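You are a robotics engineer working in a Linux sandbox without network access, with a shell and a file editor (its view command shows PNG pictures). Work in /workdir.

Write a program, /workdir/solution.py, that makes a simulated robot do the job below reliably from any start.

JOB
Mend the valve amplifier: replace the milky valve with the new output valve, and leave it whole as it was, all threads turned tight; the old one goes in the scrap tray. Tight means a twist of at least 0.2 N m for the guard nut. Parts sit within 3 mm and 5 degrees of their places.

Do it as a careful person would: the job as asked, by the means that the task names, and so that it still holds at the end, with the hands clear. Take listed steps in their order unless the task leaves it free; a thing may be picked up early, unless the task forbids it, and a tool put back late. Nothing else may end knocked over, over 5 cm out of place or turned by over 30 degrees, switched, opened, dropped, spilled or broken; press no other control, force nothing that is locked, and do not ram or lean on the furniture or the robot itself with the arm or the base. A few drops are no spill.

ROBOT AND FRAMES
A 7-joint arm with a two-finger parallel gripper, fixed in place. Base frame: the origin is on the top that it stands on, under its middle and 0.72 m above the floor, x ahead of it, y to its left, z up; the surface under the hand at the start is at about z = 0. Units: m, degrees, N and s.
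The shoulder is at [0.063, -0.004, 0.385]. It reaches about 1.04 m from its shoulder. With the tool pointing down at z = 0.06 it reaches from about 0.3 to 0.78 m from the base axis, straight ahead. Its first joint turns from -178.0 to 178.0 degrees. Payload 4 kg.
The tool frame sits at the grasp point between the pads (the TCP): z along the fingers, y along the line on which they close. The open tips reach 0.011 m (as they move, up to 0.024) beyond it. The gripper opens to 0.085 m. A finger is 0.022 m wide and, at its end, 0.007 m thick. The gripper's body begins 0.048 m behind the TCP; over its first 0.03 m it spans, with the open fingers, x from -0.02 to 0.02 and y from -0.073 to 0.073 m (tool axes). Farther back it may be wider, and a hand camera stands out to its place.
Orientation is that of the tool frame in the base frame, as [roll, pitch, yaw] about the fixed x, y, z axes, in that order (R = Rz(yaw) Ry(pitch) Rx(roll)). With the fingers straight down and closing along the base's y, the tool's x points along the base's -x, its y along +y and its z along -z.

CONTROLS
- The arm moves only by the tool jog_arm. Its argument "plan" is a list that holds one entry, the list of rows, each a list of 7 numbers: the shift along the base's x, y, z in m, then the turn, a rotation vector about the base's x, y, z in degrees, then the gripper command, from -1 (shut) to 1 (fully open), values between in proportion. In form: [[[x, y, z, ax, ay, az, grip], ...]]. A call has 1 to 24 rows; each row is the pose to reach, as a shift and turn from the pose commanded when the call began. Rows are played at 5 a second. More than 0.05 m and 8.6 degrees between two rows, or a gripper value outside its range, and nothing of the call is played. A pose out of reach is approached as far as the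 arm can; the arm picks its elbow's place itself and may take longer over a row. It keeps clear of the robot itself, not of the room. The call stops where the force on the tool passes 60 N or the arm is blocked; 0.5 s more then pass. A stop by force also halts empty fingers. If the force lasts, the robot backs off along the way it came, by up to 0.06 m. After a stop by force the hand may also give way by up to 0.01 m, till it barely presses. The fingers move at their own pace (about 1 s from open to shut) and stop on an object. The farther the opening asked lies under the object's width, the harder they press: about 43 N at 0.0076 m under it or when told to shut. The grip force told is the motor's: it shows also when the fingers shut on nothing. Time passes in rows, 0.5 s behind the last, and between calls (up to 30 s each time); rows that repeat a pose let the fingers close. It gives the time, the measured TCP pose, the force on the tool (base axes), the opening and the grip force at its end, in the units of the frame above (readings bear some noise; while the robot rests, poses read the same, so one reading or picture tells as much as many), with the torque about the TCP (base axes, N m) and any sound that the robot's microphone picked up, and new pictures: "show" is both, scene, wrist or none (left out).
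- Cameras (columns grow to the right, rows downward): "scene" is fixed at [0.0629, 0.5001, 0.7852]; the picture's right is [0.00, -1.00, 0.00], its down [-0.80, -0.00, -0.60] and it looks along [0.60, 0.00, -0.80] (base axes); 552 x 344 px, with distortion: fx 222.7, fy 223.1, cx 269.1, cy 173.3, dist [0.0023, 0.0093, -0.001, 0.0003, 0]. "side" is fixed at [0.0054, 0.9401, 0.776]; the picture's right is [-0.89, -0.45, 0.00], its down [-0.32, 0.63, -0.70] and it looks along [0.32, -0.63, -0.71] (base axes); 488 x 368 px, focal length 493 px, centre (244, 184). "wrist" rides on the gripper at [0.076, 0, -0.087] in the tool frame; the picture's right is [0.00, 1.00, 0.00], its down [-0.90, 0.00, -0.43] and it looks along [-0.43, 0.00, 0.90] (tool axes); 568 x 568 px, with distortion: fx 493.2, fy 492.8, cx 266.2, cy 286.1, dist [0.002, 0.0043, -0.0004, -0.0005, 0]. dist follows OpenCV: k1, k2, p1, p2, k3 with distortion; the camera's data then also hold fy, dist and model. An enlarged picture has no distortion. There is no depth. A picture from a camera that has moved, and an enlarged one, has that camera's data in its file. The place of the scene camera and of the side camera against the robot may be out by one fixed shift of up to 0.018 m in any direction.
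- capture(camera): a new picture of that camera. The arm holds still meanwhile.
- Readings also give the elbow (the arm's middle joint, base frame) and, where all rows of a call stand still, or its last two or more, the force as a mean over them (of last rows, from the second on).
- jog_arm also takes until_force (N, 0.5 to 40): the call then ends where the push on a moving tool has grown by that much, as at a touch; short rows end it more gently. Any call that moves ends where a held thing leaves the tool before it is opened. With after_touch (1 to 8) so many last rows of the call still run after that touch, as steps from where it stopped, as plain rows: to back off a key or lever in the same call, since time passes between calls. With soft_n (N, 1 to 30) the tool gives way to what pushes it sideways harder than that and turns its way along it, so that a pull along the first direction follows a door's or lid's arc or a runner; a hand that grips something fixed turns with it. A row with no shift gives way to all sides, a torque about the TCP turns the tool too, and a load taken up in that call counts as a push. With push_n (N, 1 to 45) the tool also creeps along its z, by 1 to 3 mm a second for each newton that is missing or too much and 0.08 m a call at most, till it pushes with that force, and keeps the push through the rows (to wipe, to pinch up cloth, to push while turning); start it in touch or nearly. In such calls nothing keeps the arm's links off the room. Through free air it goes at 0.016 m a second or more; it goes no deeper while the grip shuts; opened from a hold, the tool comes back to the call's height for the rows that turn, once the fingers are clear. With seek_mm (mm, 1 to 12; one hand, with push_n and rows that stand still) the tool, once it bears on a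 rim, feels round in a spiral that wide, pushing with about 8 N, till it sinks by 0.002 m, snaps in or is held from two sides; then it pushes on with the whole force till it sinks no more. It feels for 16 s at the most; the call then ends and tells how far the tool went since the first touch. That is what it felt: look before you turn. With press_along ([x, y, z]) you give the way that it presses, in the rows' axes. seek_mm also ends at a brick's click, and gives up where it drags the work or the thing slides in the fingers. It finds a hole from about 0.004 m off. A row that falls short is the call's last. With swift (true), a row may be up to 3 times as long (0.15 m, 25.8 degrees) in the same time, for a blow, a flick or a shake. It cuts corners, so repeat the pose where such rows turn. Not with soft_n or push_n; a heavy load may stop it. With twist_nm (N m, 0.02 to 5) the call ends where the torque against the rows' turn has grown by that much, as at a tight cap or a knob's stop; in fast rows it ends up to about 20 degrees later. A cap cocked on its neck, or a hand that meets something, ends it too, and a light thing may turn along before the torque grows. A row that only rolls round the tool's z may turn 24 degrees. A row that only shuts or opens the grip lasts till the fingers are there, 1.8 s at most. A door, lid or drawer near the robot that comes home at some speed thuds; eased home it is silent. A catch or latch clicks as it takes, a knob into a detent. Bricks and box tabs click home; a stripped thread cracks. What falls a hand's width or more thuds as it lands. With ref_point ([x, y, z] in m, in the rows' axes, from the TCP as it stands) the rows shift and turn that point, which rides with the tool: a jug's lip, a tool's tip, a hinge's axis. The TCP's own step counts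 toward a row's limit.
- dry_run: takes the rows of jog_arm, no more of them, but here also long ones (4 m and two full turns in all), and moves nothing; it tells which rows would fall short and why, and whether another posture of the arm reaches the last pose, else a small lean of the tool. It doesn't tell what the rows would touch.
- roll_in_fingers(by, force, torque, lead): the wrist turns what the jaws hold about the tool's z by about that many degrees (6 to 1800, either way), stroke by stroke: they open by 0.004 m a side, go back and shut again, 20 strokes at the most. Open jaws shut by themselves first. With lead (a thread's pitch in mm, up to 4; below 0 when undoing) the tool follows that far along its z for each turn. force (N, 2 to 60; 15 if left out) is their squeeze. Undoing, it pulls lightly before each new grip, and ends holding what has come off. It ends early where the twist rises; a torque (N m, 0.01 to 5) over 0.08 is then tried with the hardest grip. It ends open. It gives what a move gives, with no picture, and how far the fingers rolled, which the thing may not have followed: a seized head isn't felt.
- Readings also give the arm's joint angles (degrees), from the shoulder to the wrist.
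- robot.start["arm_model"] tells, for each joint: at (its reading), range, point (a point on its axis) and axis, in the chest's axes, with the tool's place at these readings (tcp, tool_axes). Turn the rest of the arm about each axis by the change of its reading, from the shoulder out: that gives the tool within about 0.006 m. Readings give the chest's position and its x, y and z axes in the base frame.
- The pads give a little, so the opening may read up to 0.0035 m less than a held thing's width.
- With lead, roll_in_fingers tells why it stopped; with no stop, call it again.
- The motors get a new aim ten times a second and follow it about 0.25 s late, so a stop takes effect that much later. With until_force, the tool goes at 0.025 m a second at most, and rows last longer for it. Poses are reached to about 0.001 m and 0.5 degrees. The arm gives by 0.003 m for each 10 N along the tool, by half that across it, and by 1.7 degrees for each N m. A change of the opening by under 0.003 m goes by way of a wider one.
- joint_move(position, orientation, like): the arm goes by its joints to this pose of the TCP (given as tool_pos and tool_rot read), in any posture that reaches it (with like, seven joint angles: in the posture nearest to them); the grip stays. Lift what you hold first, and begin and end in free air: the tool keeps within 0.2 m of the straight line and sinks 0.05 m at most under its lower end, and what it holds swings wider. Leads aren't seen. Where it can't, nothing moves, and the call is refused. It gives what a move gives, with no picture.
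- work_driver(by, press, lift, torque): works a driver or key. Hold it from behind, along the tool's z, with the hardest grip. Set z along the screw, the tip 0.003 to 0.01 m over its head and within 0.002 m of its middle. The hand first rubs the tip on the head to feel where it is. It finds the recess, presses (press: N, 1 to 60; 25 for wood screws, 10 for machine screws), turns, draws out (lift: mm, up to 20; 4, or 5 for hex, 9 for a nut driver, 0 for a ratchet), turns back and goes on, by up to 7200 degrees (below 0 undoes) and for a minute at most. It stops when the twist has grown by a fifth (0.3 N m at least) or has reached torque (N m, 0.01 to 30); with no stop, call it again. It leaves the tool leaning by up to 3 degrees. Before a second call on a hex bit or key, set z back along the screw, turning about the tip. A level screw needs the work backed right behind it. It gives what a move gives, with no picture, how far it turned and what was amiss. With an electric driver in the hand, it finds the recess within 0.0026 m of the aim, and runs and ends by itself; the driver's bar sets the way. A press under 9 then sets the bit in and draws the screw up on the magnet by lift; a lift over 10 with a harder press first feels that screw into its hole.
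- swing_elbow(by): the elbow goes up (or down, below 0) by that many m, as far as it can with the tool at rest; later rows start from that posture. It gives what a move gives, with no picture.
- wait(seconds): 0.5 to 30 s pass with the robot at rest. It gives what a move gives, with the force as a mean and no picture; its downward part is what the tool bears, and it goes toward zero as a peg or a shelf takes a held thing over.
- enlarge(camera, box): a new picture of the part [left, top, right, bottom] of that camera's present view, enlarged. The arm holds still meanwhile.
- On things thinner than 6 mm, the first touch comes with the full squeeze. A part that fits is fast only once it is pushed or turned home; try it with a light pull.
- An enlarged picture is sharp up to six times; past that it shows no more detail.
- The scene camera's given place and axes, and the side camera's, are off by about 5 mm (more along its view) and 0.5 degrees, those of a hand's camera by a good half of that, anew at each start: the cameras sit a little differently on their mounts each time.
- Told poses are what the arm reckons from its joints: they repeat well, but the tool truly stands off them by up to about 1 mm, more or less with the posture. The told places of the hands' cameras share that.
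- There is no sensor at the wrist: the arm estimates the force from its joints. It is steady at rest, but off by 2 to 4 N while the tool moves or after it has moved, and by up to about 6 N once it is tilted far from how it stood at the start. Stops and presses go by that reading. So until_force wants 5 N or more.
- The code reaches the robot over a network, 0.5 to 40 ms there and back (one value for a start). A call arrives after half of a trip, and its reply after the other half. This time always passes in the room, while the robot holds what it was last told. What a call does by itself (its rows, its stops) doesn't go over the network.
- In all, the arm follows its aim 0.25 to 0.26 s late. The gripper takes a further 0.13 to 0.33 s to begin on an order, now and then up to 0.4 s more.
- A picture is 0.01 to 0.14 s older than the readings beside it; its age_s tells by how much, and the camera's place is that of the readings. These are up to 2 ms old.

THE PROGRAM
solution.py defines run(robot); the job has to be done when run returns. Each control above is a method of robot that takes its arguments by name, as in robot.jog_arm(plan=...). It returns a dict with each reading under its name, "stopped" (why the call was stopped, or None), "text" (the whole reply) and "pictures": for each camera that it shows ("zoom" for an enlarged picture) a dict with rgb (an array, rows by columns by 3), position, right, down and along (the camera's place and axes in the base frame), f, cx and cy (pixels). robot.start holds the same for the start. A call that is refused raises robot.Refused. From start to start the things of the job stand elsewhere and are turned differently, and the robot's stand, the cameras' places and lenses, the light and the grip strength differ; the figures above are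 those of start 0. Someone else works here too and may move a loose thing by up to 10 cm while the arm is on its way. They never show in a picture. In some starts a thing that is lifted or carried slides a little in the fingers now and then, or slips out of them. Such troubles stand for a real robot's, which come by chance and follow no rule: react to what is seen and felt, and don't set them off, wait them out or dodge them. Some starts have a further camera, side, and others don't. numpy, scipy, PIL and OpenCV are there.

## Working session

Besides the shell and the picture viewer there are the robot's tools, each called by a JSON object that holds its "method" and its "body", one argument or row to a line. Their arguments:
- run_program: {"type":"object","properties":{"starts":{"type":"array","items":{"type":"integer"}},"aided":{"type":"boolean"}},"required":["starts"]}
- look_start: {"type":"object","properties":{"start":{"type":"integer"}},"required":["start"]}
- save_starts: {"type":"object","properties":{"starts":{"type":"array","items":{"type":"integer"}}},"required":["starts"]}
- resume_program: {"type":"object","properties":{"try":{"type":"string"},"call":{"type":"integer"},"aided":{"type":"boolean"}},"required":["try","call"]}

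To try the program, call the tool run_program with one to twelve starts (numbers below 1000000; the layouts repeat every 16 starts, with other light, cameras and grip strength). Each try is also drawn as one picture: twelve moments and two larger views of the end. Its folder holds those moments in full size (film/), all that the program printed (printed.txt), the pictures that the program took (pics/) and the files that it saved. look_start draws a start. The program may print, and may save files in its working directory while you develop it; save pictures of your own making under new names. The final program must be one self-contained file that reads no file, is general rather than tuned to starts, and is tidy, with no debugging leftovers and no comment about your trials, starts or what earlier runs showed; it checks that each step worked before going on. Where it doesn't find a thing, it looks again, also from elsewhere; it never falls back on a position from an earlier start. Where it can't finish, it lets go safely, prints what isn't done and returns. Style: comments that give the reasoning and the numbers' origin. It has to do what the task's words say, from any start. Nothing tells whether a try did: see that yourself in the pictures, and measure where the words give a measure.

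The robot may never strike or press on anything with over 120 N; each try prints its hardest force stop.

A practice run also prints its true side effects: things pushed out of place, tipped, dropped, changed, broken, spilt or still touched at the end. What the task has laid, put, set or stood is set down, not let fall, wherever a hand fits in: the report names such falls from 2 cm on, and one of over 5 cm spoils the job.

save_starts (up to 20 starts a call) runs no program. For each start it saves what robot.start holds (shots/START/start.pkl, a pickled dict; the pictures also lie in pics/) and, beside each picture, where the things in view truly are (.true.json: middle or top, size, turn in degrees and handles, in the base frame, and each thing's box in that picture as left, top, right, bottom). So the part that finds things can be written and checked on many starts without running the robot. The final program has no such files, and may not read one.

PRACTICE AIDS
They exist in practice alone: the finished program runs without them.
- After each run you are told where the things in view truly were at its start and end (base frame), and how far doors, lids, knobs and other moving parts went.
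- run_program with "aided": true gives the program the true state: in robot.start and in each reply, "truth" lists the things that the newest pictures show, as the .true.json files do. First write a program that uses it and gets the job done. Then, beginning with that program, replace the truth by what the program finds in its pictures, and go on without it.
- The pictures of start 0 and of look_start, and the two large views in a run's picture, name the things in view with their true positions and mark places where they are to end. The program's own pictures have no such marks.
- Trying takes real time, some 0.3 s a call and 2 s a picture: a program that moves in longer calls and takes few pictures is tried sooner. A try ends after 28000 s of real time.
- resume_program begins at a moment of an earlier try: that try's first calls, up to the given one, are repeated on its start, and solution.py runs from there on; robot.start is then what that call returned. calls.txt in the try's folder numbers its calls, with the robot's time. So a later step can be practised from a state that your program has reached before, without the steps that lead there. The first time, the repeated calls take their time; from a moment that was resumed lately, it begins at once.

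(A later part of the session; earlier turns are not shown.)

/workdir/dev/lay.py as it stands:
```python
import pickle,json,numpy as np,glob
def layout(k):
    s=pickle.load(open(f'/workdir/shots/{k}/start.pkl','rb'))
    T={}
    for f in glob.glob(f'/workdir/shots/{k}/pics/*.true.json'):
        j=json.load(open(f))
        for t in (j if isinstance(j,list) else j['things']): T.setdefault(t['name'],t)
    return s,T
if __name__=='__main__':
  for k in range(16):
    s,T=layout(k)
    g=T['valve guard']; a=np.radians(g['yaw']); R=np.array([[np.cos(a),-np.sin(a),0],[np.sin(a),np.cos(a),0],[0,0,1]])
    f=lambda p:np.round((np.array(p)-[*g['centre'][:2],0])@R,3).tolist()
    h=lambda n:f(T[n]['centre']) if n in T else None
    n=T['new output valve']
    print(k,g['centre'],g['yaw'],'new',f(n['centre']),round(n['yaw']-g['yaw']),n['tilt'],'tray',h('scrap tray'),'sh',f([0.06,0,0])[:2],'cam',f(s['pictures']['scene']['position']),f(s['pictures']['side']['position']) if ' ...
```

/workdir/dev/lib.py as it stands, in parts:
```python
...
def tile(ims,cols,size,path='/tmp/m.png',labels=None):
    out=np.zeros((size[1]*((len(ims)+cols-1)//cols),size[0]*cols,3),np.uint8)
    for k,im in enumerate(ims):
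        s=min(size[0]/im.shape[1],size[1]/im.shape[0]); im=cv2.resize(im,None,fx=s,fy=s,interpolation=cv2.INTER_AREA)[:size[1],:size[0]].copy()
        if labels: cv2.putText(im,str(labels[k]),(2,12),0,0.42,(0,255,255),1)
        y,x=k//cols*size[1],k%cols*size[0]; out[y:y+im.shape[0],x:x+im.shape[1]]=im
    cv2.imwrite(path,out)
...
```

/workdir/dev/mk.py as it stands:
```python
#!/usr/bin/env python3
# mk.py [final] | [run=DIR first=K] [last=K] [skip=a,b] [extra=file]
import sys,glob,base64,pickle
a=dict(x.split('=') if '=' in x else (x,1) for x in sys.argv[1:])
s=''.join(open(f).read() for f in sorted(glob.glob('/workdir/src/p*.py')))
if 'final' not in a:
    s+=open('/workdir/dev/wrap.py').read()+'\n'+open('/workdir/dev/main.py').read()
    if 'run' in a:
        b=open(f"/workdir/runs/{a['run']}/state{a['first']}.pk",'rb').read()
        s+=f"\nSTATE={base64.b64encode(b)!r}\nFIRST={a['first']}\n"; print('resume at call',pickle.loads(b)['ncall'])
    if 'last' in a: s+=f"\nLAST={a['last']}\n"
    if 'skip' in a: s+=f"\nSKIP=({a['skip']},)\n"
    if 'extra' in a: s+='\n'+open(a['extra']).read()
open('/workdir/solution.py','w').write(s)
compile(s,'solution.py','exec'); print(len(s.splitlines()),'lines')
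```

{"method": "run_program", "body": {
  "starts": [36,37,38,40,42,45,46,47],
  "aided": false
}}

```text
start 36: the program ran to its end; ended at 976 s after 432 calls; force stops 0; side effects: none; picture: runs/036_start36/film.png
truly, at the start (base frame, m): valve guard middle [0.516, 0.106, 0.158], turned -135.0 degrees; rectifier valve middle [0.556, 0.146, 0.111], turned -135.0 degrees; new output valve middle [0.616, 0.303, 0.024], turned -94.0 degrees; red driver valve middle [0.477, 0.066, 0.111], turned -135.0 degrees; guard nut middle [0.59, 0.18, 0.172], turned -135.0 degrees; guard nut middle [0.442, 0.032, 0.172], turned -135.0 degrees; milky valve middle [0.516, 0.106, 0.111], turned -135.0 degrees; scrap tray inside top [0.377, -0.069, 0.013], turned -135.0 degrees
truly, at the end (base frame, m): valve guard middle [0.516, 0.106, 0.158], turned -135.0 degrees; rectifier valve middle [0.556, 0.146, 0.111], turned -135.0 degrees; new output valve middle [0.516, 0.106, 0.111], turned 33.0 degrees; red driver valve middle [0.477, 0.067, 0.111], turned -135.0 degrees; guard nut middle [0.59, 0.18, 0.172], turned -38.0 degrees; guard nut middle [0.442, 0.032, 0.172], turned -37.0 degrees; milky valve middle [0.377, -0.071, 0.028], turned -90.0 degrees; scrap tray inside top [0.377, -0.069, 0.013], turned -135.0 degrees; valve amplifier middle [0.537, 0.086, 0.092], turned -135.0 degrees; red work board middle [0.534, 0.088, 0.013], turned -135.0 degrees; scrap tray middle [0.377, -0.069, 0.023], turned -135.0 degrees; amplifier leaflet middle [0.737, -0.102, 0.133], turned -135.0 degrees; boom microphone middle [0.502, -0.318, 0.287], turned 45.0 degrees
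Trying again: the guard slipped out of the fingers.
The amplifier is mended.

start 37: the program ran to its end; ended at 1175 s after 570 calls; force stops 0; side effects: none; picture: runs/036_start37/film.png
truly, at the start (base frame, m): valve guard middle [0.516, 0.106, 0.158], turned -135.0 degrees; rectifier valve middle [0.556, 0.146, 0.111], turned -135.0 degrees; new output valve middle [0.709, 0.245, 0.025], turned -178.0 degrees; red driver valve middle [0.477, 0.066, 0.111], turned -135.0 degrees; guard nut middle [0.59, 0.18, 0.172], turned -135.0 degrees; guard nut middle [0.442, 0.032, 0.172], turned -135.0 degrees; milky valve middle [0.516, 0.106, 0.111], turned -135.0 degrees; scrap tray inside top [0.377, -0.069, 0.013], turned -135.0 degrees; boom microphone middle [0.502, -0.318, 0.287], turned 45.0 degrees; valve amplifier middle [0.537, 0.085, 0.092], turned -135.0 degrees; scrap tray middle [0.377, -0.069, 0.023], turned -135.0 degrees; red work board middle [0.534, 0.088, 0.013], turned -135.0 degrees; amplifier leaflet middle [0.751, -0.1, 0.133], turned -135.0 degrees
truly, at the end (base frame, m): valve guard middle [0.517, 0.106, 0.158], turned -135.0 degrees; rectifier valve middle [0.556, 0.145, 0.111], turned -135.0 degrees; new output valve middle [0.516, 0.106, 0.111], turned 30.0 degrees; red driver valve middle [0.477, 0.066, 0.111], turned -135.0 degrees; guard nut middle [0.59, 0.18, 0.172], turned -36.0 degrees; guard nut middle [0.442, 0.031, 0.172], turned -177.0 degrees; milky valve middle [0.376, -0.074, 0.028], turned -90.0 degrees; scrap tray inside top [0.377, -0.069, 0.013], turned -135.0 degrees; valve amplifier middle [0.537, 0.085, 0.092], turned -135.0 degrees; red work board middle [0.534, 0.088, 0.013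], turned -135.0 degrees; scrap tray middle [0.377, -0.069, 0.023], turned -135.0 degrees; amplifier leaflet middle [0.751, -0.1, 0.133], turned -135.0 degrees; boom microphone middle [0.502, -0.318, 0.287], turned 45.0 degrees
Trying again: the new valve has to be gripped another way.
Trying again: the new valve has to be gripped another way.
Trying again: the new valve has to be gripped another way.
Trying again: the new valve has to be gripped another way.
The amplifier is mended.

start 38: the program ran to its end; ended at 932 s after 407 calls; force stops 0; side effects: none; picture: runs/036_start38/film.png
truly, at the start (base frame, m): valve guard middle [0.29, 0.49, 0.158], turned -90.0 degrees; rectifier valve middle [0.29, 0.546, 0.111], turned -90.0 degrees; new output valve middle [0.256, 0.769, 0.023], turned -9.0 degrees; red driver valve middle [0.29, 0.434, 0.111], turned -90.0 degrees; guard nut middle [0.29, 0.595, 0.172], turned -90.0 degrees; guard nut middle [0.29, 0.385, 0.172], turned -90.0 degrees; milky valve middle [0.29, 0.49, 0.111], turned -90.0 degrees; scrap tray inside top [0.315, 0.268, 0.013], turned -90.0 degrees; boom microphone middle [0.58, 0.18, 0.287], turned 90.0 degrees; scrap tray middle [0.315, 0.268, 0.023], turned -90.0 degrees; amplifier leaflet middle [0.609, 0.52, 0.133], turned -97.0 degrees; valve amplifier middle [0.319, 0.49, 0.092], turned -90.0 degrees
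truly, at the end (base frame, m): valve guard middle [0.291, 0.49, 0.158], turned -90.0 degrees; rectifier valve middle [0.29, 0.546, 0.111], turned -90.0 degrees; new output valve middle [0.29, 0.49, 0.111], turned 116.0 degrees; red driver valve middle [0.29, 0.434, 0.111], turned -90.0 degrees; guard nut middle [0.29, 0.595, 0.172], turned -164.0 degrees; guard nut middle [0.29, 0.385, 0.172], turned 8.0 degrees; milky valve middle [0.314, 0.274, 0.028], turned -60.0 degrees; scrap tray inside top [0.315, 0.268, 0.013], turned -90.0 degrees; valve amplifier middle [0.319, 0.49, 0.092], turned -90.0 degrees; red work board middle [0.315, 0.49, 0.013], turned -90.0 degrees; scrap tray middle [0.315, 0.268, 0.023], turned -90.0 degrees; boom microphone middle [0.58, 0.18, 0.287], turned 90.0 degrees; amplifier leaflet middle [0.609, 0.52, 0.133], turned -97.0 degrees
The amplifier is mended.

start 40: the program ran to its end; ended at 937 s after 406 calls; force stops 0; side effects: none; picture: runs/036_start40/film.png
truly, at the start (base frame, m): valve guard middle [0.446, 0.106, 0.158], turned -135.0 degrees; rectifier valve middle [0.485, 0.146, 0.111], turned -135.0 degrees; new output valve middle [0.662, 0.227, 0.024], turned -126.0 degrees; red driver valve middle [0.406, 0.066, 0.111], turned -135.0 degrees; guard nut middle [0.52, 0.18, 0.172], turned -135.0 degrees; guard nut middle [0.371, 0.032, 0.172], turned -135.0 degrees; milky valve middle [0.446, 0.106, 0.111], turned -135.0 degrees; scrap tray inside top [0.306, -0.069, 0.013], turned -135.0 degrees; valve amplifier middle [0.466, 0.085, 0.092], turned -135.0 degrees; red work board middle [0.463, 0.088, 0.013], turned -135.0 degrees
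truly, at the end (base frame, m): valve guard middle [0.446, 0.107, 0.158], turned -135.0 degrees; rectifier valve middle [0.485, 0.146, 0.111], turned -135.0 degrees; new output valve middle [0.446, 0.106, 0.111], turned 60.0 degrees; red driver valve middle [0.406, 0.066, 0.111], turned -135.0 degrees; guard nut middle [0.52, 0.18, 0.172], turned -34.0 degrees; guard nut middle [0.371, 0.032, 0.172], turned 141.0 degrees; milky valve middle [0.309, -0.064, 0.028], turned -105.0 degrees; scrap tray inside top [0.306, -0.069, 0.013], turned -135.0 degrees; valve amplifier middle [0.466, 0.086, 0.092], turned -135.0 degrees; red work board middle [0.463, 0.088, 0.013], turned -135.0 degrees; scrap tray middle [0.306, -0.069, 0.023], turned -135.0 degrees; boom microphone middle [0.431, -0.318, 0.287], turned 45.0 degrees; amplifier leaflet middle [0.723, -0.049, 0.133], turned -131.0 degrees
The amplifier is mended.

start 42: the program ran to its end; ended at 1004 s after 446 calls; force stops 0; side effects: none; picture: runs/036_start42/film.png
truly, at the start (base frame, m): valve guard middle [0.29, 0.49, 0.158], turned -90.0 degrees; rectifier valve middle [0.29, 0.546, 0.111], turned -90.0 degrees; new output valve middle [0.235, 0.746, 0.024], turned -141.0 degrees; red driver valve middle [0.29, 0.434, 0.111], turned -90.0 degrees; guard nut middle [0.29, 0.595, 0.172], turned -90.0 degrees; guard nut middle [0.29, 0.385, 0.172], turned -90.0 degrees; milky valve middle [0.29, 0.49, 0.111], turned -90.0 degrees; scrap tray inside top [0.315, 0.268, 0.013], turned -90.0 degrees
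truly, at the end (base frame, m): valve guard middle [0.29, 0.49, 0.158], turned -90.0 degrees; rectifier valve middle [0.29, 0.546, 0.111], turned -90.0 degrees; new output valve middle [0.29, 0.49, 0.111], turned 105.0 degrees; red driver valve middle [0.29, 0.434, 0.111], turned -90.0 degrees; guard nut middle [0.29, 0.595, 0.172], turned -167.0 degrees; guard nut middle [0.29, 0.385, 0.172], turned 2.0 degrees; milky valve middle [0.318, 0.265, 0.028], turned -60.0 degrees; scrap tray inside top [0.315, 0.268, 0.013], turned -90.0 degrees; valve amplifier middle [0.319, 0.49, 0.092], turned -90.0 degrees; red work board middle [0.315, 0.49, 0.013], turned -90.0 degrees; scrap tray middle [0.315, 0.268, 0.023], turned -90.0 degrees; boom microphone middle [0.58, 0.18, 0.287], turned 90.0 degrees
Trying again: the new valve has to be gripped another way.
The amplifier is mended.

start 45: the program ran to its end; ended at 933 s after 409 calls; force stops 0; side effects: none; picture: runs/036_start45/film.png
truly, at the start (base frame, m): valve guard middle [0.446, 0.106, 0.158], turned -135.0 degrees; rectifier valve middle [0.485, 0.146, 0.111], turned -135.0 degrees; new output valve middle [0.669, 0.247, 0.025], turned 164.0 degrees; red driver valve middle [0.406, 0.066, 0.111], turned -135.0 degrees; guard nut middle [0.52, 0.18, 0.172], turned -135.0 degrees; guard nut middle [0.371, 0.032, 0.172], turned -135.0 degrees; milky valve middle [0.445, 0.106, 0.111], turned -135.0 degrees; scrap tray inside top [0.306, -0.069, 0.013], turned -135.0 degrees; boom microphone middle [0.431, -0.318, 0.287], turned 45.0 degrees; valve amplifier middle [0.466, 0.085, 0.092], turned -135.0 degrees
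truly, at the end (base frame, m): valve guard middle [0.446, 0.106, 0.158], turned -135.0 degrees; rectifier valve middle [0.486, 0.145, 0.111], turned -135.0 degrees; new output valve middle [0.446, 0.106, 0.111], turned -88.0 degrees; red driver valve middle [0.406, 0.066, 0.111], turned -135.0 degrees; guard nut middle [0.52, 0.18, 0.172], turned 144.0 degrees; guard nut middle [0.371, 0.032, 0.172], turned -40.0 degrees; milky valve middle [0.306, -0.072, 0.028], turned -105.0 degrees; scrap tray inside top [0.306, -0.069, 0.013], turned -135.0 degrees; valve amplifier middle [0.466, 0.085, 0.092], turned -135.0 degrees; red work board middle [0.463, 0.088, 0.013], turned -135.0 degrees; scrap tray middle [0.306, -0.069, 0.023], turned -135.0 degrees; boom microphone middle [0.431, -0.318, 0.287], turned 45.0 degrees; amplifier leaflet middle [0.646, -0.169, 0.133], turned -137.0 degrees
The amplifier is mended.

start 46: the program ran to its end; ended at 1122 s after 479 calls; force stops 0; side effects: none; picture: runs/036_start46/film.png
truly, at the start (base frame, m): valve guard middle [0.481, 0.071, 0.158], turned -135.0 degrees; rectifier valve middle [0.52, 0.11, 0.111], turned -135.0 degrees; new output valve middle [0.691, 0.135, 0.025], turned -155.0 degrees; red driver valve middle [0.441, 0.031, 0.111], turned -135.0 degrees; guard nut middle [0.555, 0.145, 0.172], turned -135.0 degrees; guard nut middle [0.407, -0.004, 0.172], turned -135.0 degrees; milky valve middle [0.481, 0.071, 0.111], turned -135.0 degrees; scrap tray inside top [0.342, -0.104, 0.013], turned -135.0 degrees; valve amplifier middle [0.501, 0.05, 0.092], turned -135.0 degrees; red work board middle [0.499, 0.053, 0.013], turned -135.0 degrees
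truly, at the end (base frame, m): valve guard middle [0.481, 0.071, 0.158], turned -135.0 degrees; rectifier valve middle [0.52, 0.11, 0.111], turned -135.0 degrees; new output valve middle [0.481, 0.07, 0.111], turned 147.0 degrees; red driver valve middle [0.441, 0.031, 0.111], turned -135.0 degrees; guard nut middle [0.555, 0.145, 0.172], turned -41.0 degrees; guard nut middle [0.406, -0.004, 0.172], turned 154.0 degrees; milky valve middle [0.341, -0.098, 0.028], turned -91.0 degrees; scrap tray inside top [0.341, -0.104, 0.013], turned -135.0 degrees; valve amplifier middle [0.501, 0.05, 0.092], turned -135.0 degrees; red work board middle [0.498, 0.053, 0.013], turned -135.0 degrees; scrap tray middle [0.341, -0.104, 0.023], turned -135.0 degrees; boom microphone middle [0.467, -0.354, 0.287], turned 45.0 degrees; amplifier leaflet middle [0.785, -0.074, 0.133], turned -128.0 degrees
Trying again: the new valve slipped out of the fingers.
Trying again: the new valve has to be gripped another way.
The amplifier is mended.

start 47: the program ran to its end; ended at 970 s after 417 calls; force stops 0; side effects: none; picture: runs/036_start47/film.png
truly, at the start (base frame, m): valve guard middle [0.587, 0.177, 0.158], turned -135.0 degrees; rectifier valve middle [0.627, 0.216, 0.111], turned -135.0 degrees; new output valve middle [0.709, 0.287, 0.025], turned -134.0 degrees; red driver valve middle [0.547, 0.137, 0.111], turned -135.0 degrees; guard nut middle [0.661, 0.251, 0.172], turned -135.0 degrees; guard nut middle [0.513, 0.102, 0.172], turned -135.0 degrees; milky valve middle [0.587, 0.177, 0.111], turned -135.0 degrees; scrap tray inside top [0.448, 0.002, 0.013], turned -135.0 degrees; boom microphone middle [0.573, -0.248, 0.287],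 turned 45.0 degrees; scrap tray middle [0.448, 0.002, 0.023], turned -135.0 degrees; stage towel middle [0.317, -0.316, 0.026], its own corners [[0.384, -0.343, 0.003], [0.26, -0.406, 0.007], [0.227, -0.359, 0.035], [0.379, -0.187, 0.005]], 25% lying open; purple sock middle [0.269, -0.265, 0.002], its own corners (two of the hem, then the upper outer ends) [[0.264, -0.079, 0.006], [0.185, -0.281, 0.001], [0.333, -0.448, 0.002], [0.386, -0.395, 0.007]], the middle of its top edge [0.272, -0.235, 0.002], 100% lying open; valve amplifier middle [0.607, 0.156, 0.092], turned -135.0 degrees; guitar cloth middle [0.196, -0.247, 0.026], its own corners [[0.266, -0.168, 0.005], [0.164, -0.216, 0.005], [0.19, -0.349, 0.013], [0.242, -0.279, 0.009]], 28% lying open
truly, at the end (base frame, m): valve guard middle [0.587, 0.177, 0.158], turned -135.0 degrees; rectifier valve middle [0.626, 0.216, 0.111], turned -135.0 degrees; new output valve middle [0.587, 0.176, 0.111], turned 30.0 degrees; red driver valve middle [0.547, 0.137, 0.111], turned -135.0 degrees; guard nut middle [0.661, 0.25, 0.172], turned 145.0 degrees; guard nut middle [0.512, 0.102, 0.172], turned -39.0 degrees; milky valve middle [0.452, 0.003, 0.028], turned 0.0 degrees; scrap tray inside top [0.447, 0.002, 0.013], turned -135.0 degrees; valve amplifier middle [0.607, 0.156, 0.092], turned -135.0 degrees; red work board middle [0.604, 0.159, 0.013], turned -135.0 degrees; scrap tray middle [0.447, 0.002, 0.023], turned -135.0 degrees; amplifier leaflet middle [0.823, -0.003, 0.133], turned -130.0 degrees; boom microphone middle [0.573, -0.248, 0.287], turned 45.0 degrees
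The amplifier is mended.
```

```bash
cd /workdir && ls runs/036_start37 runs/036_start37/film && ls runs/036_start37/pics | wc -l && head -c 1500 runs/036_start37/calls.txt; python3 dev/mk.py final >/dev/null; md5sum solution.py
```

```text
runs/036_start37:
calls.txt
film
film.png
pics
printed.txt
solution.py

runs/036_start37/film:
00_0s.png
01_39s.png
02_80s.png
03_126s.png
04_183s.png
05_259s.png
06_406s.png
07_560s.png
08_733s.png
09_859s.png
10_1039s.png
11_1175s.png
108
1 7.9 s joint_move
2 10.3 s joint_move
3 12.8 s joint_move
4 15.2 s joint_move
5 15.9 s jog_arm
6 15.9 s capture
7 18.4 s joint_move
8 20.6 s joint_move
9 20.6 s capture
10 23.7 s joint_move
11 26.6 s joint_move
12 26.6 s capture
13 29.8 s joint_move
14 32.7 s joint_move
15 32.7 s capture
16 36.3 s joint_move
17 39.2 s joint_move
18 41.9 s joint_move
19 42.6 s jog_arm
20 42.6 s capture
21 45.2 s joint_move
22 45.9 s jog_arm
23 45.9 s capture
24 47.4 s jog_arm
25 49.8 s joint_move
26 51.9 s jog_arm
27 55.2 s jog_arm
28 56.5 s jog_arm
29 60.0 s jog_arm
30 61.1 s jog_arm
31 64.7 s jog_arm
32 66.0 s jog_arm
33 69.5 s jog_arm
34 70.6 s jog_arm
35 74.1 s jog_arm
36 75.4 s jog_arm
37 78.9 s jog_arm
38 80.0 s jog_arm
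39 83.5 s jog_arm
40 84.8 s jog_arm
41 88.3 s jog_arm
42 89.4 s jog_arm
43 92.9 s jog_arm
44 94.2 s jog_arm
45 97.7 s jog_arm
46 98.8 s jog_arm
47 102.3 s jog_arm
48 103.6 s jog_arm
49 107.1 s jog_arm
50 108.2 s jog_arm
51 111.7 s jog_arm
52 113.0 s jog_arm
53 116.5 s jog_arm
54 117.6 s jog_arm
55 121.1 s jog_arm
56 122.4 s jog_arm
57 125.9 s jog_arm
58 127.3 s jog_arm
59 130.8 s jog_arm
60 132.1 s jog_arm
61 135.6 s jog_arm
62 136.7 s jog_arm
63 140.2 s jog_arm
64 141.5 s jog_arm
65 145.0 s jog_arm
66 146.1 s jog_arm
67 149.6 s jog_arm
68 150.9 s jog_arm
69 154.5 s jog_arm
70 155.6 s jog_arm
71 159.1 s jog_arm
72 160.4 s jog_arm
73 163.9 s jog_arm
74 165.8 s jog_arm
75 167.8 s jog_arm
76 170.5 s joint_move
77 173.1 s joint_move
78 175.7 s joint_move
79 177.4 s jog_arm
87a76a32938b57d8d712d4d384e83c4b9  solution.py
```

View /workdir/runs/036_start37/film.png

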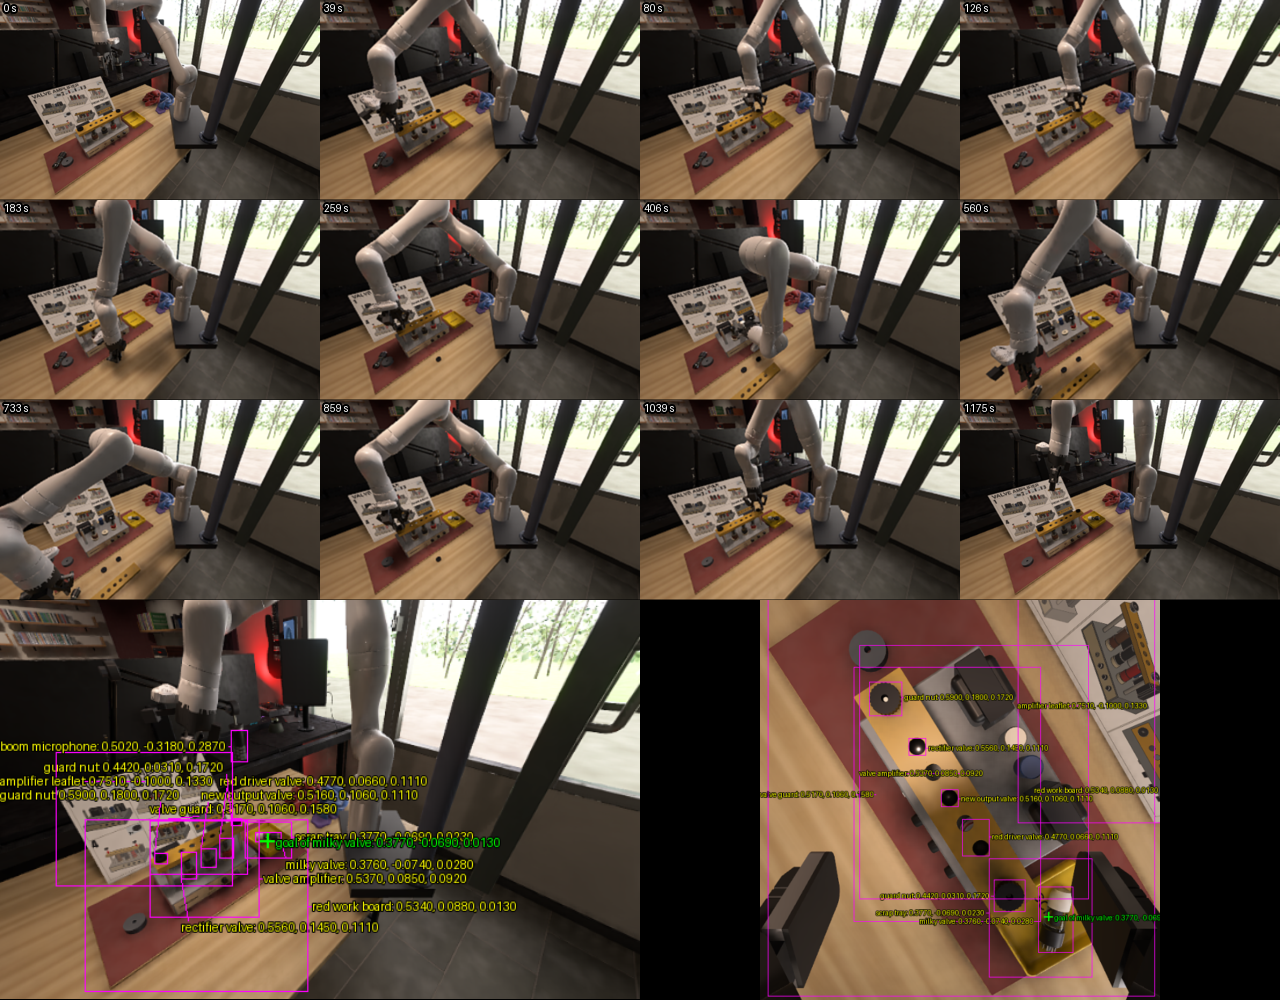

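```bash
cd /workdir && awk '$2>440 && $2<760' runs/036_start37/calls.txt | tr '\n' ';' | sed 's/ s /:/g; s/jog_arm/j/g; s/joint_move/M/g'; echo; ls runs/036_start37/pics | tr '\n' ' '; cat runs/036_start37/printed.txt; sed -n 1,60p dev/lib.py
```

```text
204 441.1:j;205 443.9:M;206 446.7:M;207 449.4:M;208 452.1:M;209 454.9:M;210 457.6:M;211 458.9:j;212 458.9:capture;213 462.0:M;214 462.7:j;215 462.7:capture;216 465.0:j;217 466.4:j;218 468.9:M;219 471.5:M;220 473.0:j;221 473.1:capture;222 476.8:M;223 479.4:M;224 480.9:j;225 480.9:capture;226 483.4:j;227 486.6:M;228 489.3:M;229 490.1:j;230 490.9:j;231 494.2:j;232 495.3:j;233 497.4:j;234 497.4:enlarge;235 498.8:j;236 500.6:M;237 502.3:M;238 503.0:j;239 503.0:enlarge;240 504.1:j;241 507.9:j;242 509.0:j;243 510.1:j;244 512.4:j;245 514.7:j;246 515.5:j;247 517.2:M;248 517.9:j;249 517.9:capture;250 521.7:M;251 524.4:M;252 525.9:j;253 525.9:capture;254 527.8:j;255 530.9:M;256 533.6:M;257 534.3:j;258 535.0:j;259 538.3:j;260 539.6:j;261 541.8:j;262 541.8:enlarge;263 542.9:M;264 542.9:enlarge;265 543.7:j;266 547.6:j;267 548.7:j;268 549.8:j;269 552.1:j;270 554.2:j;271 555.0:j;272 555.9:M;273 556.6:j;274 556.6:capture;275 560.4:M;276 563.0:M;277 564.5:j;278 564.5:capture;279 566.6:j;280 569.8:M;281 572.5:M;282 573.2:j;283 573.9:j;284 577.2:j;285 578.5:j;286 580.6:j;287 580.6:enlarge;288 581.8:M;289 581.8:enlarge;290 583.1:j;291 586.9:j;292 588.0:j;293 589.1:j;294 591.2:j;295 593.5:j;296 594.3:j;297 596.1:M;298 596.8:j;299 596.8:capture;300 600.5:M;301 603.2:M;302 604.7:j;303 604.7:capture;304 606.4:j;305 609.6:M;306 612.3:M;307 613.0:j;308 613.7:j;309 617.0:j;310 618.3:j;311 620.6:j;312 620.6:enlarge;313 624.2:M;314 624.2:enlarge;315 625.0:j;316 628.8:j;317 630.0:j;318 631.1:j;319 633.4:j;320 635.5:j;321 636.3:j;322 639.0:M;323 639.7:j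;324 639.7:capture;325 643.4:M;326 646.1:M;327 647.4:j;328 647.4:capture;329 649.2:j;330 652.4:M;331 655.1:M;332 655.8:j;333 656.5:j;334 659.8:j;335 661.1:j;336 663.2:j;337 663.2:enlarge;338 664.1:M;339 664.1:enlarge;340 665.0:j;341 669.0:j;342 670.1:j;343 671.4:j;344 673.7:j;345 674.5:j;346 675.3:j;347 677.0:M;348 677.7:j;349 677.7:capture;350 681.4:M;351 684.1:M;352 685.6:j;353 685.6:capture;354 687.5:j;355 690.6:M;356 693.3:M;357 694.0:j;358 694.7:j;359 698.0:j;360 699.3:j;361 701.4:j;362 701.4:enlarge;363 702.3:M;364 702.3:enlarge;365 703.2:j;366 707.2:j;367 708.3:j;368 709.4:j;369 711.7:j;370 712.5:j;371 713.3:j;372 715.0:M;373 715.7:j;374 715.7:capture;375 719.3:M;376 722.0:M;377 723.5:j;378 723.5:capture;379 725.4:j;380 728.4:M;381 730.9:M;382 733.4:M;383 735.9:M;384 736.7:j;385 736.7:capture;386 737.7:j;387 741.0:j;388 742.3:j;389 744.6:j;390 744.6:enlarge;391 747.6:j;392 750.3:M;393 752.8:M;394 755.4:M;395 757.9:M;396 759.0:j;397 759.0:enlarge;398 759.9:j;
000_scene.json 000_scene.png 000_side.json 000_side.png 000_wrist.json 000_wrist.png 008_wrist.json 008_wrist.png 012_wrist.json 012_wrist.png 016_wrist.json 016_wrist.png 020_wrist.json 020_wrist.png 026_wrist.json 026_wrist.png 030_wrist.json 030_wrist.png 193_wrist.json 193_wrist.png 197_wrist.json 197_wrist.png 203_wrist.json 203_wrist.png 215_wrist.json 215_wrist.png 218_wrist.json 218_wrist.png 237_zoom.json 237_zoom.png 252_wrist.json 252_wrist.png 255_wrist.json 255_wrist.png 261_wrist.json 261_wrist.png 266_wrist.json 266_wrist.png 275_zoom.json 275_zoom.png 281_zoom.json 281_zoom.png 291_wrist.json 291_wrist.png 295_wrist.json 295_wrist.png 305_zoom.json 305_zoom.png 307_zoom.json 307_zoom.png 317_wrist.json 317_wrist.png 322_wrist.json 322_wrist.png 331_zoom.json 331_zoom.png 333_zoom.json 333_zoom.png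 344_wrist.json 344_wrist.png 348_wrist.json 348_wrist.png 357_zoom.json 357_zoom.png 360_zoom.json 360_zoom.png 370_wrist.json 370_wrist.png 374_wrist.json 374_wrist.png 384_zoom.json 384_zoom.png 386_zoom.json 386_zoom.png 396_wrist.json 396_wrist.png 400_wrist.json 400_wrist.png 410_zoom.json 410_zoom.png 412_zoom.json 412_zoom.png 422_wrist.json 422_wrist.png 426_wrist.json 426_wrist.png 434_wrist.json 434_wrist.png 439_zoom.json 439_zoom.png 446_zoom.json 446_zoom.png 460_wrist.json 460_wrist.png 468_wrist.json 468_wrist.png 474_wrist.json 474_wrist.png 479_wrist.json 479_wrist.png 485_zoom.json 485_zoom.png 553_wrist.json 553_wrist.png 558_zoom.json 558_zoom.png 627_wrist.json 627_wrist.png Trying again: the new valve has to be gripped another way.
Trying again: the new valve has to be gripped another way.
Trying again: the new valve has to be gripped another way.
Trying again: the new valve has to be gripped another way.
The amplifier is mended.
import sys,time,glob,pickle,json; sys.path.insert(0,'/workdir/dev')
from lay import layout
exec(''.join(open(f).read() for f in sorted(glob.glob('/workdir/src/p*.py'))))
np.set_printoptions(precision=2,suppress=True,linewidth=200)
def overlay(view,outline,T,mount=np.eye(4),up=2,gain=1.5,crop=30):
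    im=cv2.resize(np.clip(view.rgb[...,::-1]*gain,0,255).astype(np.uint8),None,fx=up,fy=up,interpolation=cv2.INTER_CUBIC)
    if T is None: return im
    M=inverse(view.camera@mount)@T
    px=view.project(place(M,outline(inverse(M)[:3,3])[0]))
    ok=view.lookup(view.clear,px)[1]
    for p,o in zip(px,ok): cv2.circle(im,tuple(np.round(((p+0.5)*up-0.5)*16).astype(int).tolist()),12,(0,255,0) if o else (255,0,255),-1,cv2.LINE_AA,4)
    if crop:
        lo=np.maximum((px.min(0)-crop)*up,0).astype(int); hi=((px.max(0)+crop)*up).astype(int)
        if (hi>lo+10).all() and lo[0]<im.shape[1]-10 and lo[1]<im.shape[0]-10: im=im[lo[1]:hi[1],lo[0]:hi[0]]
    return im
def tile(ims,cols,size,path='/tmp/m.png',labels=None):
    out=np.zeros((size[1]*((len(ims)+cols-1)//cols),size[0]*cols,3),np.uint8)
    for k,im in enumerate(ims):
        s=min(size[0]/im.shape[1],size[1]/im.shape[0]); im=cv2.resize(im,None,fx=s,fy=s,interpolation=cv2.INTER_AREA)[:size[1],:size[0]].copy()
        if labels: cv2.putText(im,str(labels[k]),(2,12),0,0.42,(0,255,255),1)
        y,x=k//cols*size[1],k%cols*size[0]; out[y:y+im.shape[0],x:x+im.shape[1]]=im
    cv2.imwrite(path,out)
def mm(a,b):
    d,r=gap(a,b); return np.r_[d*1000,r]
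def load(path,mount=None):
    d=pickle.load(open(path,'rb')); d['rgb']=cv2.imdecode(np.frombuffer(d['rgb'],np.uint8),1)
    tool=pose(d['tool_pos'],Rotation.from_euler('xyz',d['tool_rot'],degrees=True).as_rotvec(degrees=True))
    d['position']=place(tool,d.get('lens',[0.0763,0,-0.0867]))
    v=View(d,mount if mount is not None else d['mount'] if d.get('mount') is not None else np.eye(4)); v.d=d; v.tag=d['tag']
    v.tool=pose(d['tool_pos'],Rotation.from_euler('xyz',d['tool_rot'],degrees=True).as_rotvec(degrees=True)); v.width=d['width']
    hide_fingers(v,v.tool,v.width); return v
def tr(v,name,near=None):
    c=[t for t in v.d['truth'] or [] if t['name']==name]
    if near is not None: c.sort(key=lambda t:np.linalg.norm(np.array(t['centre'])-near))
    return c[0] if c else None
def views(run,tag=None):
    out=[]
    for f in sorted(glob.glob(f'/workdir/runs/{run}/v[0-9]*.pkl')):
        t=pickle.load(open(f,'rb'))['tag']
        if tag is None or t.startswith(tag): v=load(f); v.name=f.split('runs/')[1][:-4]; out.append(v)
    return out
```

```bash
cd /workdir && cat > /tmp/m37.py <<'EOF'
exec(open('/workdir/dev/lib.py').read())
n='261_wrist 266_wrist 275_zoom 281_zoom 291_wrist 295_wrist 305_zoom 307_zoom 317_wrist 322_wrist 331_zoom 333_zoom 344_wrist 348_wrist 357_zoom 360_zoom 370_wrist 374_wrist 384_zoom 386_zoom 396_wrist 400_wrist 410_zoom 412_zoom 422_wrist 426_wrist 434_wrist 439_zoom'.split()
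tile([cv2.imread(f'/workdir/runs/036_start37/pics/{k}.png') for k in n],8,(200,200),labels=n)
EOF
python3 /tmp/m37.py
```

```text
(no output)
```

View /tmp/m.png

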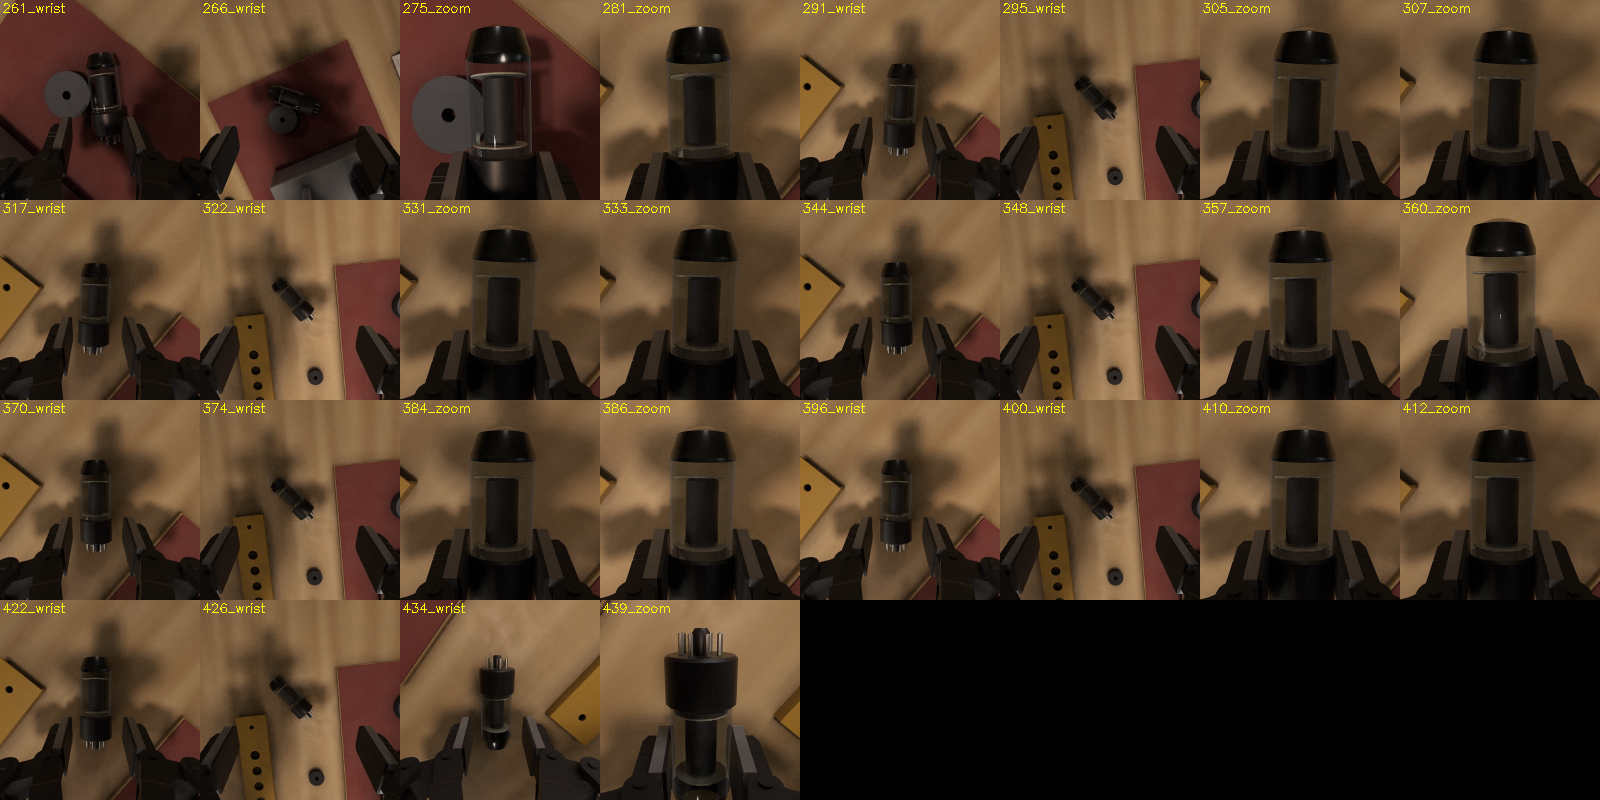

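```bash
cd /workdir && cat dev/vset.py; cat dev/wrap.py; cat dev/main.py; ls runs | tr '\n' ' '; cat runs/036_start37/pics/295_wrist.json
```

```text
# data set of pictures of a held valve with the grasp's own estimate
exec(open('/workdir/dev/lib.py').read())
import re,os
def vset():
    out=[]
    for r in sorted(glob.glob('/workdir/runs/0[1-9]*_start*')):
        if int(r.split('/')[-1][:3])<17 or not os.path.exists(r+'/log.txt'): continue
        L=open(r+'/log.txt').read().split('\n'); tool=None
        for i,l in enumerate(L):
            m=re.match(r'\d+ jog_a t\d+ \{n: 1,end: \[0.0,0.0,0.0,0.0,0.0,0.0,0\]\} \| (\[.*?\]) (\[.*?\])',l)
            if m: tool=pose(np.array(eval(m.group(1)))/1000,Rotation.from_euler('xyz',eval(m.group(2)),degrees=True).as_rotvec(degrees=True))
            if re.match('# measure (new|milky)',l) and tool is not None:
                n=int(L[i-1].split()[0]); v=load(f'{r}/v{n:03d}.pkl'); v.name=r.split('/')[-1].replace('_start','_')+'/%d'%n+l[10]
                if abs(tool[2,2])<0.5: held=inverse(Valve.grasp(70))
                else:
                    ax=unit(np.cross(tool[:3,1],Z)); ax*=-np.sign(ax@tool[:3,0])
                    lean=np.degrees(np.arccos(-tool[:3,2]@ax))
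                    if lean>85 or lean<55: continue
                    # the picture is centred on the guess
                    best=None
                    for along in (0.05,0.056,0.064):
                        h=inverse(Valve.grasp(round(lean/5)*5,along,10*round(np.degrees(np.arcsin(tool[2,1]))/10))); e=abs(v.pixels(place(v.tool@h,0.03*Z))[1]-v.rgb.shape[0]/2)
                        if best is None or e<best[0]: best=(e,h)
                    held=best[1]
                if v.name[1:] in ('18_1/228n','18_1/236n','24_17/226n','24_17/232n','29_26/228n','29_26/233n'): continue
                v.held=held; out.append(v)
    return out
# ---- dev wrapper
import pickle as _pk, base64 as _b64, time as _time
np.set_printoptions(precision=2,suppress=True,linewidth=220)
class Spy:
    def __init__(s,r):
        s.r=r; s.start=r.start; s.Refused=r.Refused; s.n=0; s.t=r.start.get('time',0); s.log=open('log.txt','w'); s.last=r.start; s.truth=r.start.get('truth'); s.tag=''; s.k=0
    def __getattr__(s,name):
        f=getattr(s.r,name)
        def call(**kw):
            s.n+=1
            try: rep=f(**kw)
            except s.Refused as e:
                print(s.n,name,'REFUSED',e,file=s.log,flush=True); raise
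            if rep.get('truth') is not None: s.truth=rep['truth']
            if 'tool_pos' in rep:
                s.last=rep; s.t=rep.get('time',s.t)
                a={k:v for k,v in kw.items() if k not in('plan','position','orientation','like')}
                if 'plan' in kw: a['n']=len(kw['plan'][0]); e=kw['plan'][0][-1]; a['end']=[round(x*1000,1) for x in e[:3]]+[round(x,1) for x in e[3:6]]+[round((e[6]+1)*42.6)]
                if 'like' in kw: a['like']=[round(x) for x in kw['like']]
                extra=[l for l in rep['text'].split('\n') if not l.startswith(('time','tool_','ft_','moment','gripper','finger_','joint ang','elbow','chest','joints allow','mean force'))]
                print(s.n,name[:5],'t%.0f'%s.t,str(a).replace("'",'').replace(', ',','),'|',*[str(x).replace(', ',',') for x in ([round(v*1000,1) for v in rep['tool_pos']],rep['tool_rot'],'F',rep.get('mean force',rep['ft_force']),'Mz',rep['moment'][2],'w',rep['gripper_width'],rep['finger_force'],[round(x) for x in rep['joint angles']])],' '.join(extra),file=s.log,flush=True)
            if name in('capture','enlarge'):
                for p in rep['pictures'].values():
                    d=dict(p); d['rgb']=cv2.imencode('.png',p['rgb'],[cv2.IMWRITE_PNG_COMPRESSION,1])[1].tobytes()
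                    d.update(tool_pos=s.last['tool_pos'],tool_rot=s.last['tool_rot'],width=s.last['gripper_width'],truth=rep.get('truth'),tag=s.tag,mount=s.mount(),lens=s.hand.lens[:3,3])
                    _pk.dump(d,open('v%03d.pkl'%s.n,'wb'))
                print(s.n,name,s.tag,file=s.log,flush=True)
            return rep
        return call
    def say(s,*a):
        print(f'[{s.n} t{s.t:.0f}]',*a); print('#',*a,file=s.log,flush=True)
    def T(s,name,near=None):
        c=[t for t in s.truth or [] if t['name']==name]
        if near is not None: c.sort(key=lambda t:np.linalg.norm(np.array(t['centre'])-near))
        return c[0] if c else None
def mm(a,b):
    d,r=gap(a,b); return np.r_[d*1000,r]
STATE=None; FIRST=0; LAST=99; SKIP=()
def _trace(cls,names,r):
    import functools
    for n in names:
        f=getattr(cls,n)
        def g(*a,_f=f,_n=n,**k):
            old=r.tag; r.tag=_n
            if not _n in('spot','sight','measure','feel','domes'): r.note('>',_n,*[getattr(x,'name','') for x in a[1:2]])
            try: out=_f(*a,**k)
            finally: r.tag=old
            if _n=='spot': r.note('spot',a[0].name,'%.2f'%out[0],len(a[2]),_err(r,a[0],out[1]))
            if _n=='sight': r.note('sight',a[0].name,None if out is None else (mm(a[0].pose,out),_err(r,a[0],out)))
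            if _n=='measure': r.note('measure',a[0].name,mm(np.eye(4),inverse(a[1].held)@out),_err(r,a[0],a[1].tool@out))
            if _n=='feel': r.note('feel short %.1f'%(out*1000))
            if _n=='domes': r.note('domes',out)
            return out
        setattr(cls,n,g)
def _err(r,part,T):
    c=place(T,part.middle); t=r.T({'nut':'guard nut','gua':'valve guard','new':'new output valve','mil':'milky valve'}[part.name.split()[-1][:3] if 'nut' in part.name else part.name[:3]],c)
    return '' if t is None else 'true-est %s tilt %s'%((np.array(t['centre'])-c)*1000,t['tilt'])
def run(robot):
    import traceback
    r=Spy(robot); r.note=lambda *a:print('#',*a,file=r.log,flush=True)
    if STATE: job=_pk.loads(_b64.b64decode(STATE)); job=_load(job); job.hand.robot=r; r.n=job.ncall
    else: job=Job(r)
    r.hand=job.hand; r.mount=lambda:job.hand.mount
    for cls in (Nut,Guard,Valve): _trace(cls,['spot','sight','measure'],r)
    _trace(Hand,['feel','seek'],r); _trace(Job,['find','approach','feels_upright','park','set_down','nudge','start_nut','find_tray','domes','locate_amplifier'],r)
    t0=_time.process_time()
    for k,(name,step) in enumerate(job.steps()):
        if k<FIRST or k>LAST or k in SKIP: continue
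        job.hand.robot=None; job.ncall=r.n; _pk.dump(_dump(job),open('state%d.pk'%k,'wb')); job.hand.robot=r
        r.note('=====',k,name,'call',r.n)
        try: job.persist(step)
        except Exception as e:
            r.say('FAILED',name,repr(e)); traceback.print_exc(file=r.log); return
    r.say('done; cpu %.0f'%(_time.process_time()-t0))
def _dump(o,memo=None):
    memo={} if memo is None else memo
    if type(o).__name__ in('Job','Hand','Chain','Solid','View','Nut','Guard','Valve'):
        if id(o) not in memo:
            memo[id(o)]=d={'__c':type(o).__name__}
            for k,v in vars(o).items(): d[k]=v.astype(np.uint8) if k=='rgb' else _dump(v,memo)
        return memo[id(o)]
    if isinstance(o,dict): return {k:_dump(v,memo) for k,v in o.items()}
    if isinstance(o,list): return [_dump(v,memo) for v in o]
    return o
def _load(o,memo=None):
    memo={} if memo is None else memo
    if isinstance(o,dict) and '__c' in o:
        if id(o) not in memo:
            c=globals()[o['__c']]; memo[id(o)]=x=c.__new__(c)
            for k,v in o.items():
                if k!='__c': setattr(x,k,v.astype(np.float32) if k=='rgb' else _load(v,memo))
        return memo[id(o)]
    if isinstance(o,dict): return {k:_load(v,memo) for k,v in o.items()}
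    if isinstance(o,list): return [_load(v,memo) for v in o]
    return o
002_start10 003_start0 004_start0 005_start0 006_start0 007_start0 008_start0 009_start0 009_start13 009_start2 009_start6 010_start0 010_start2 010_start6 011_start0 012_start0 013_start0 013_start4 014_start0 015_start0 016_start1 016_start10 016_start11 016_start12 016_start2 016_start3 016_start4 016_start5 016_start6 016_start7 016_start8 016_start9 017_start0 018_start1 018_start15 018_start4 018_start6 019_start1 019_start2 019_start3 019_start4 019_start5 019_start7 019_start8 019_start9 020_start1 020_start2 020_start5 020_start9 021_start0 021_start3 021_start4 021_start8 022_start0 022_start10 022_start3 022_start8 023_start0 024_start16 024_start17 024_start18 024_start19 024_start20 024_start21 024_start22 024_start23 025_start0 025_start10 025_start3 025_start8 026_start1 026_start10 026_start2 026_start3 026_start4 026_start6 026_start7 026_start8 027_start6 028_start3 029_start24 029_start25 029_start26 029_start27 029_start28 029_start29 029_start30 029_start31 030_start19 030_start27 030_start30 031_start27 032_start28 033_start28 034_start23 035_start32 035_start33 035_start34 035_start35 035_start39 035_start41 035_start43 035_start44 036_start36 036_start37 036_start38 036_start40 036_start42 036_start45 036_start46 036_start47 {"position": [0.5773, 0.4202, 0.2985], "right": [0.628, -0.7782, 0.0092], "down": [-0.7755, -0.6248, 0.0909], "along": [-0.065, -0.0642, -0.9958], "f": 493.2, "cx": 266.2, "cy": 286.1, "fy": 492.8, "dist": [0.002, 0.0043, -0.0004, -0.0005, 0], "model": "radial", "age_s": 0.021}
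```

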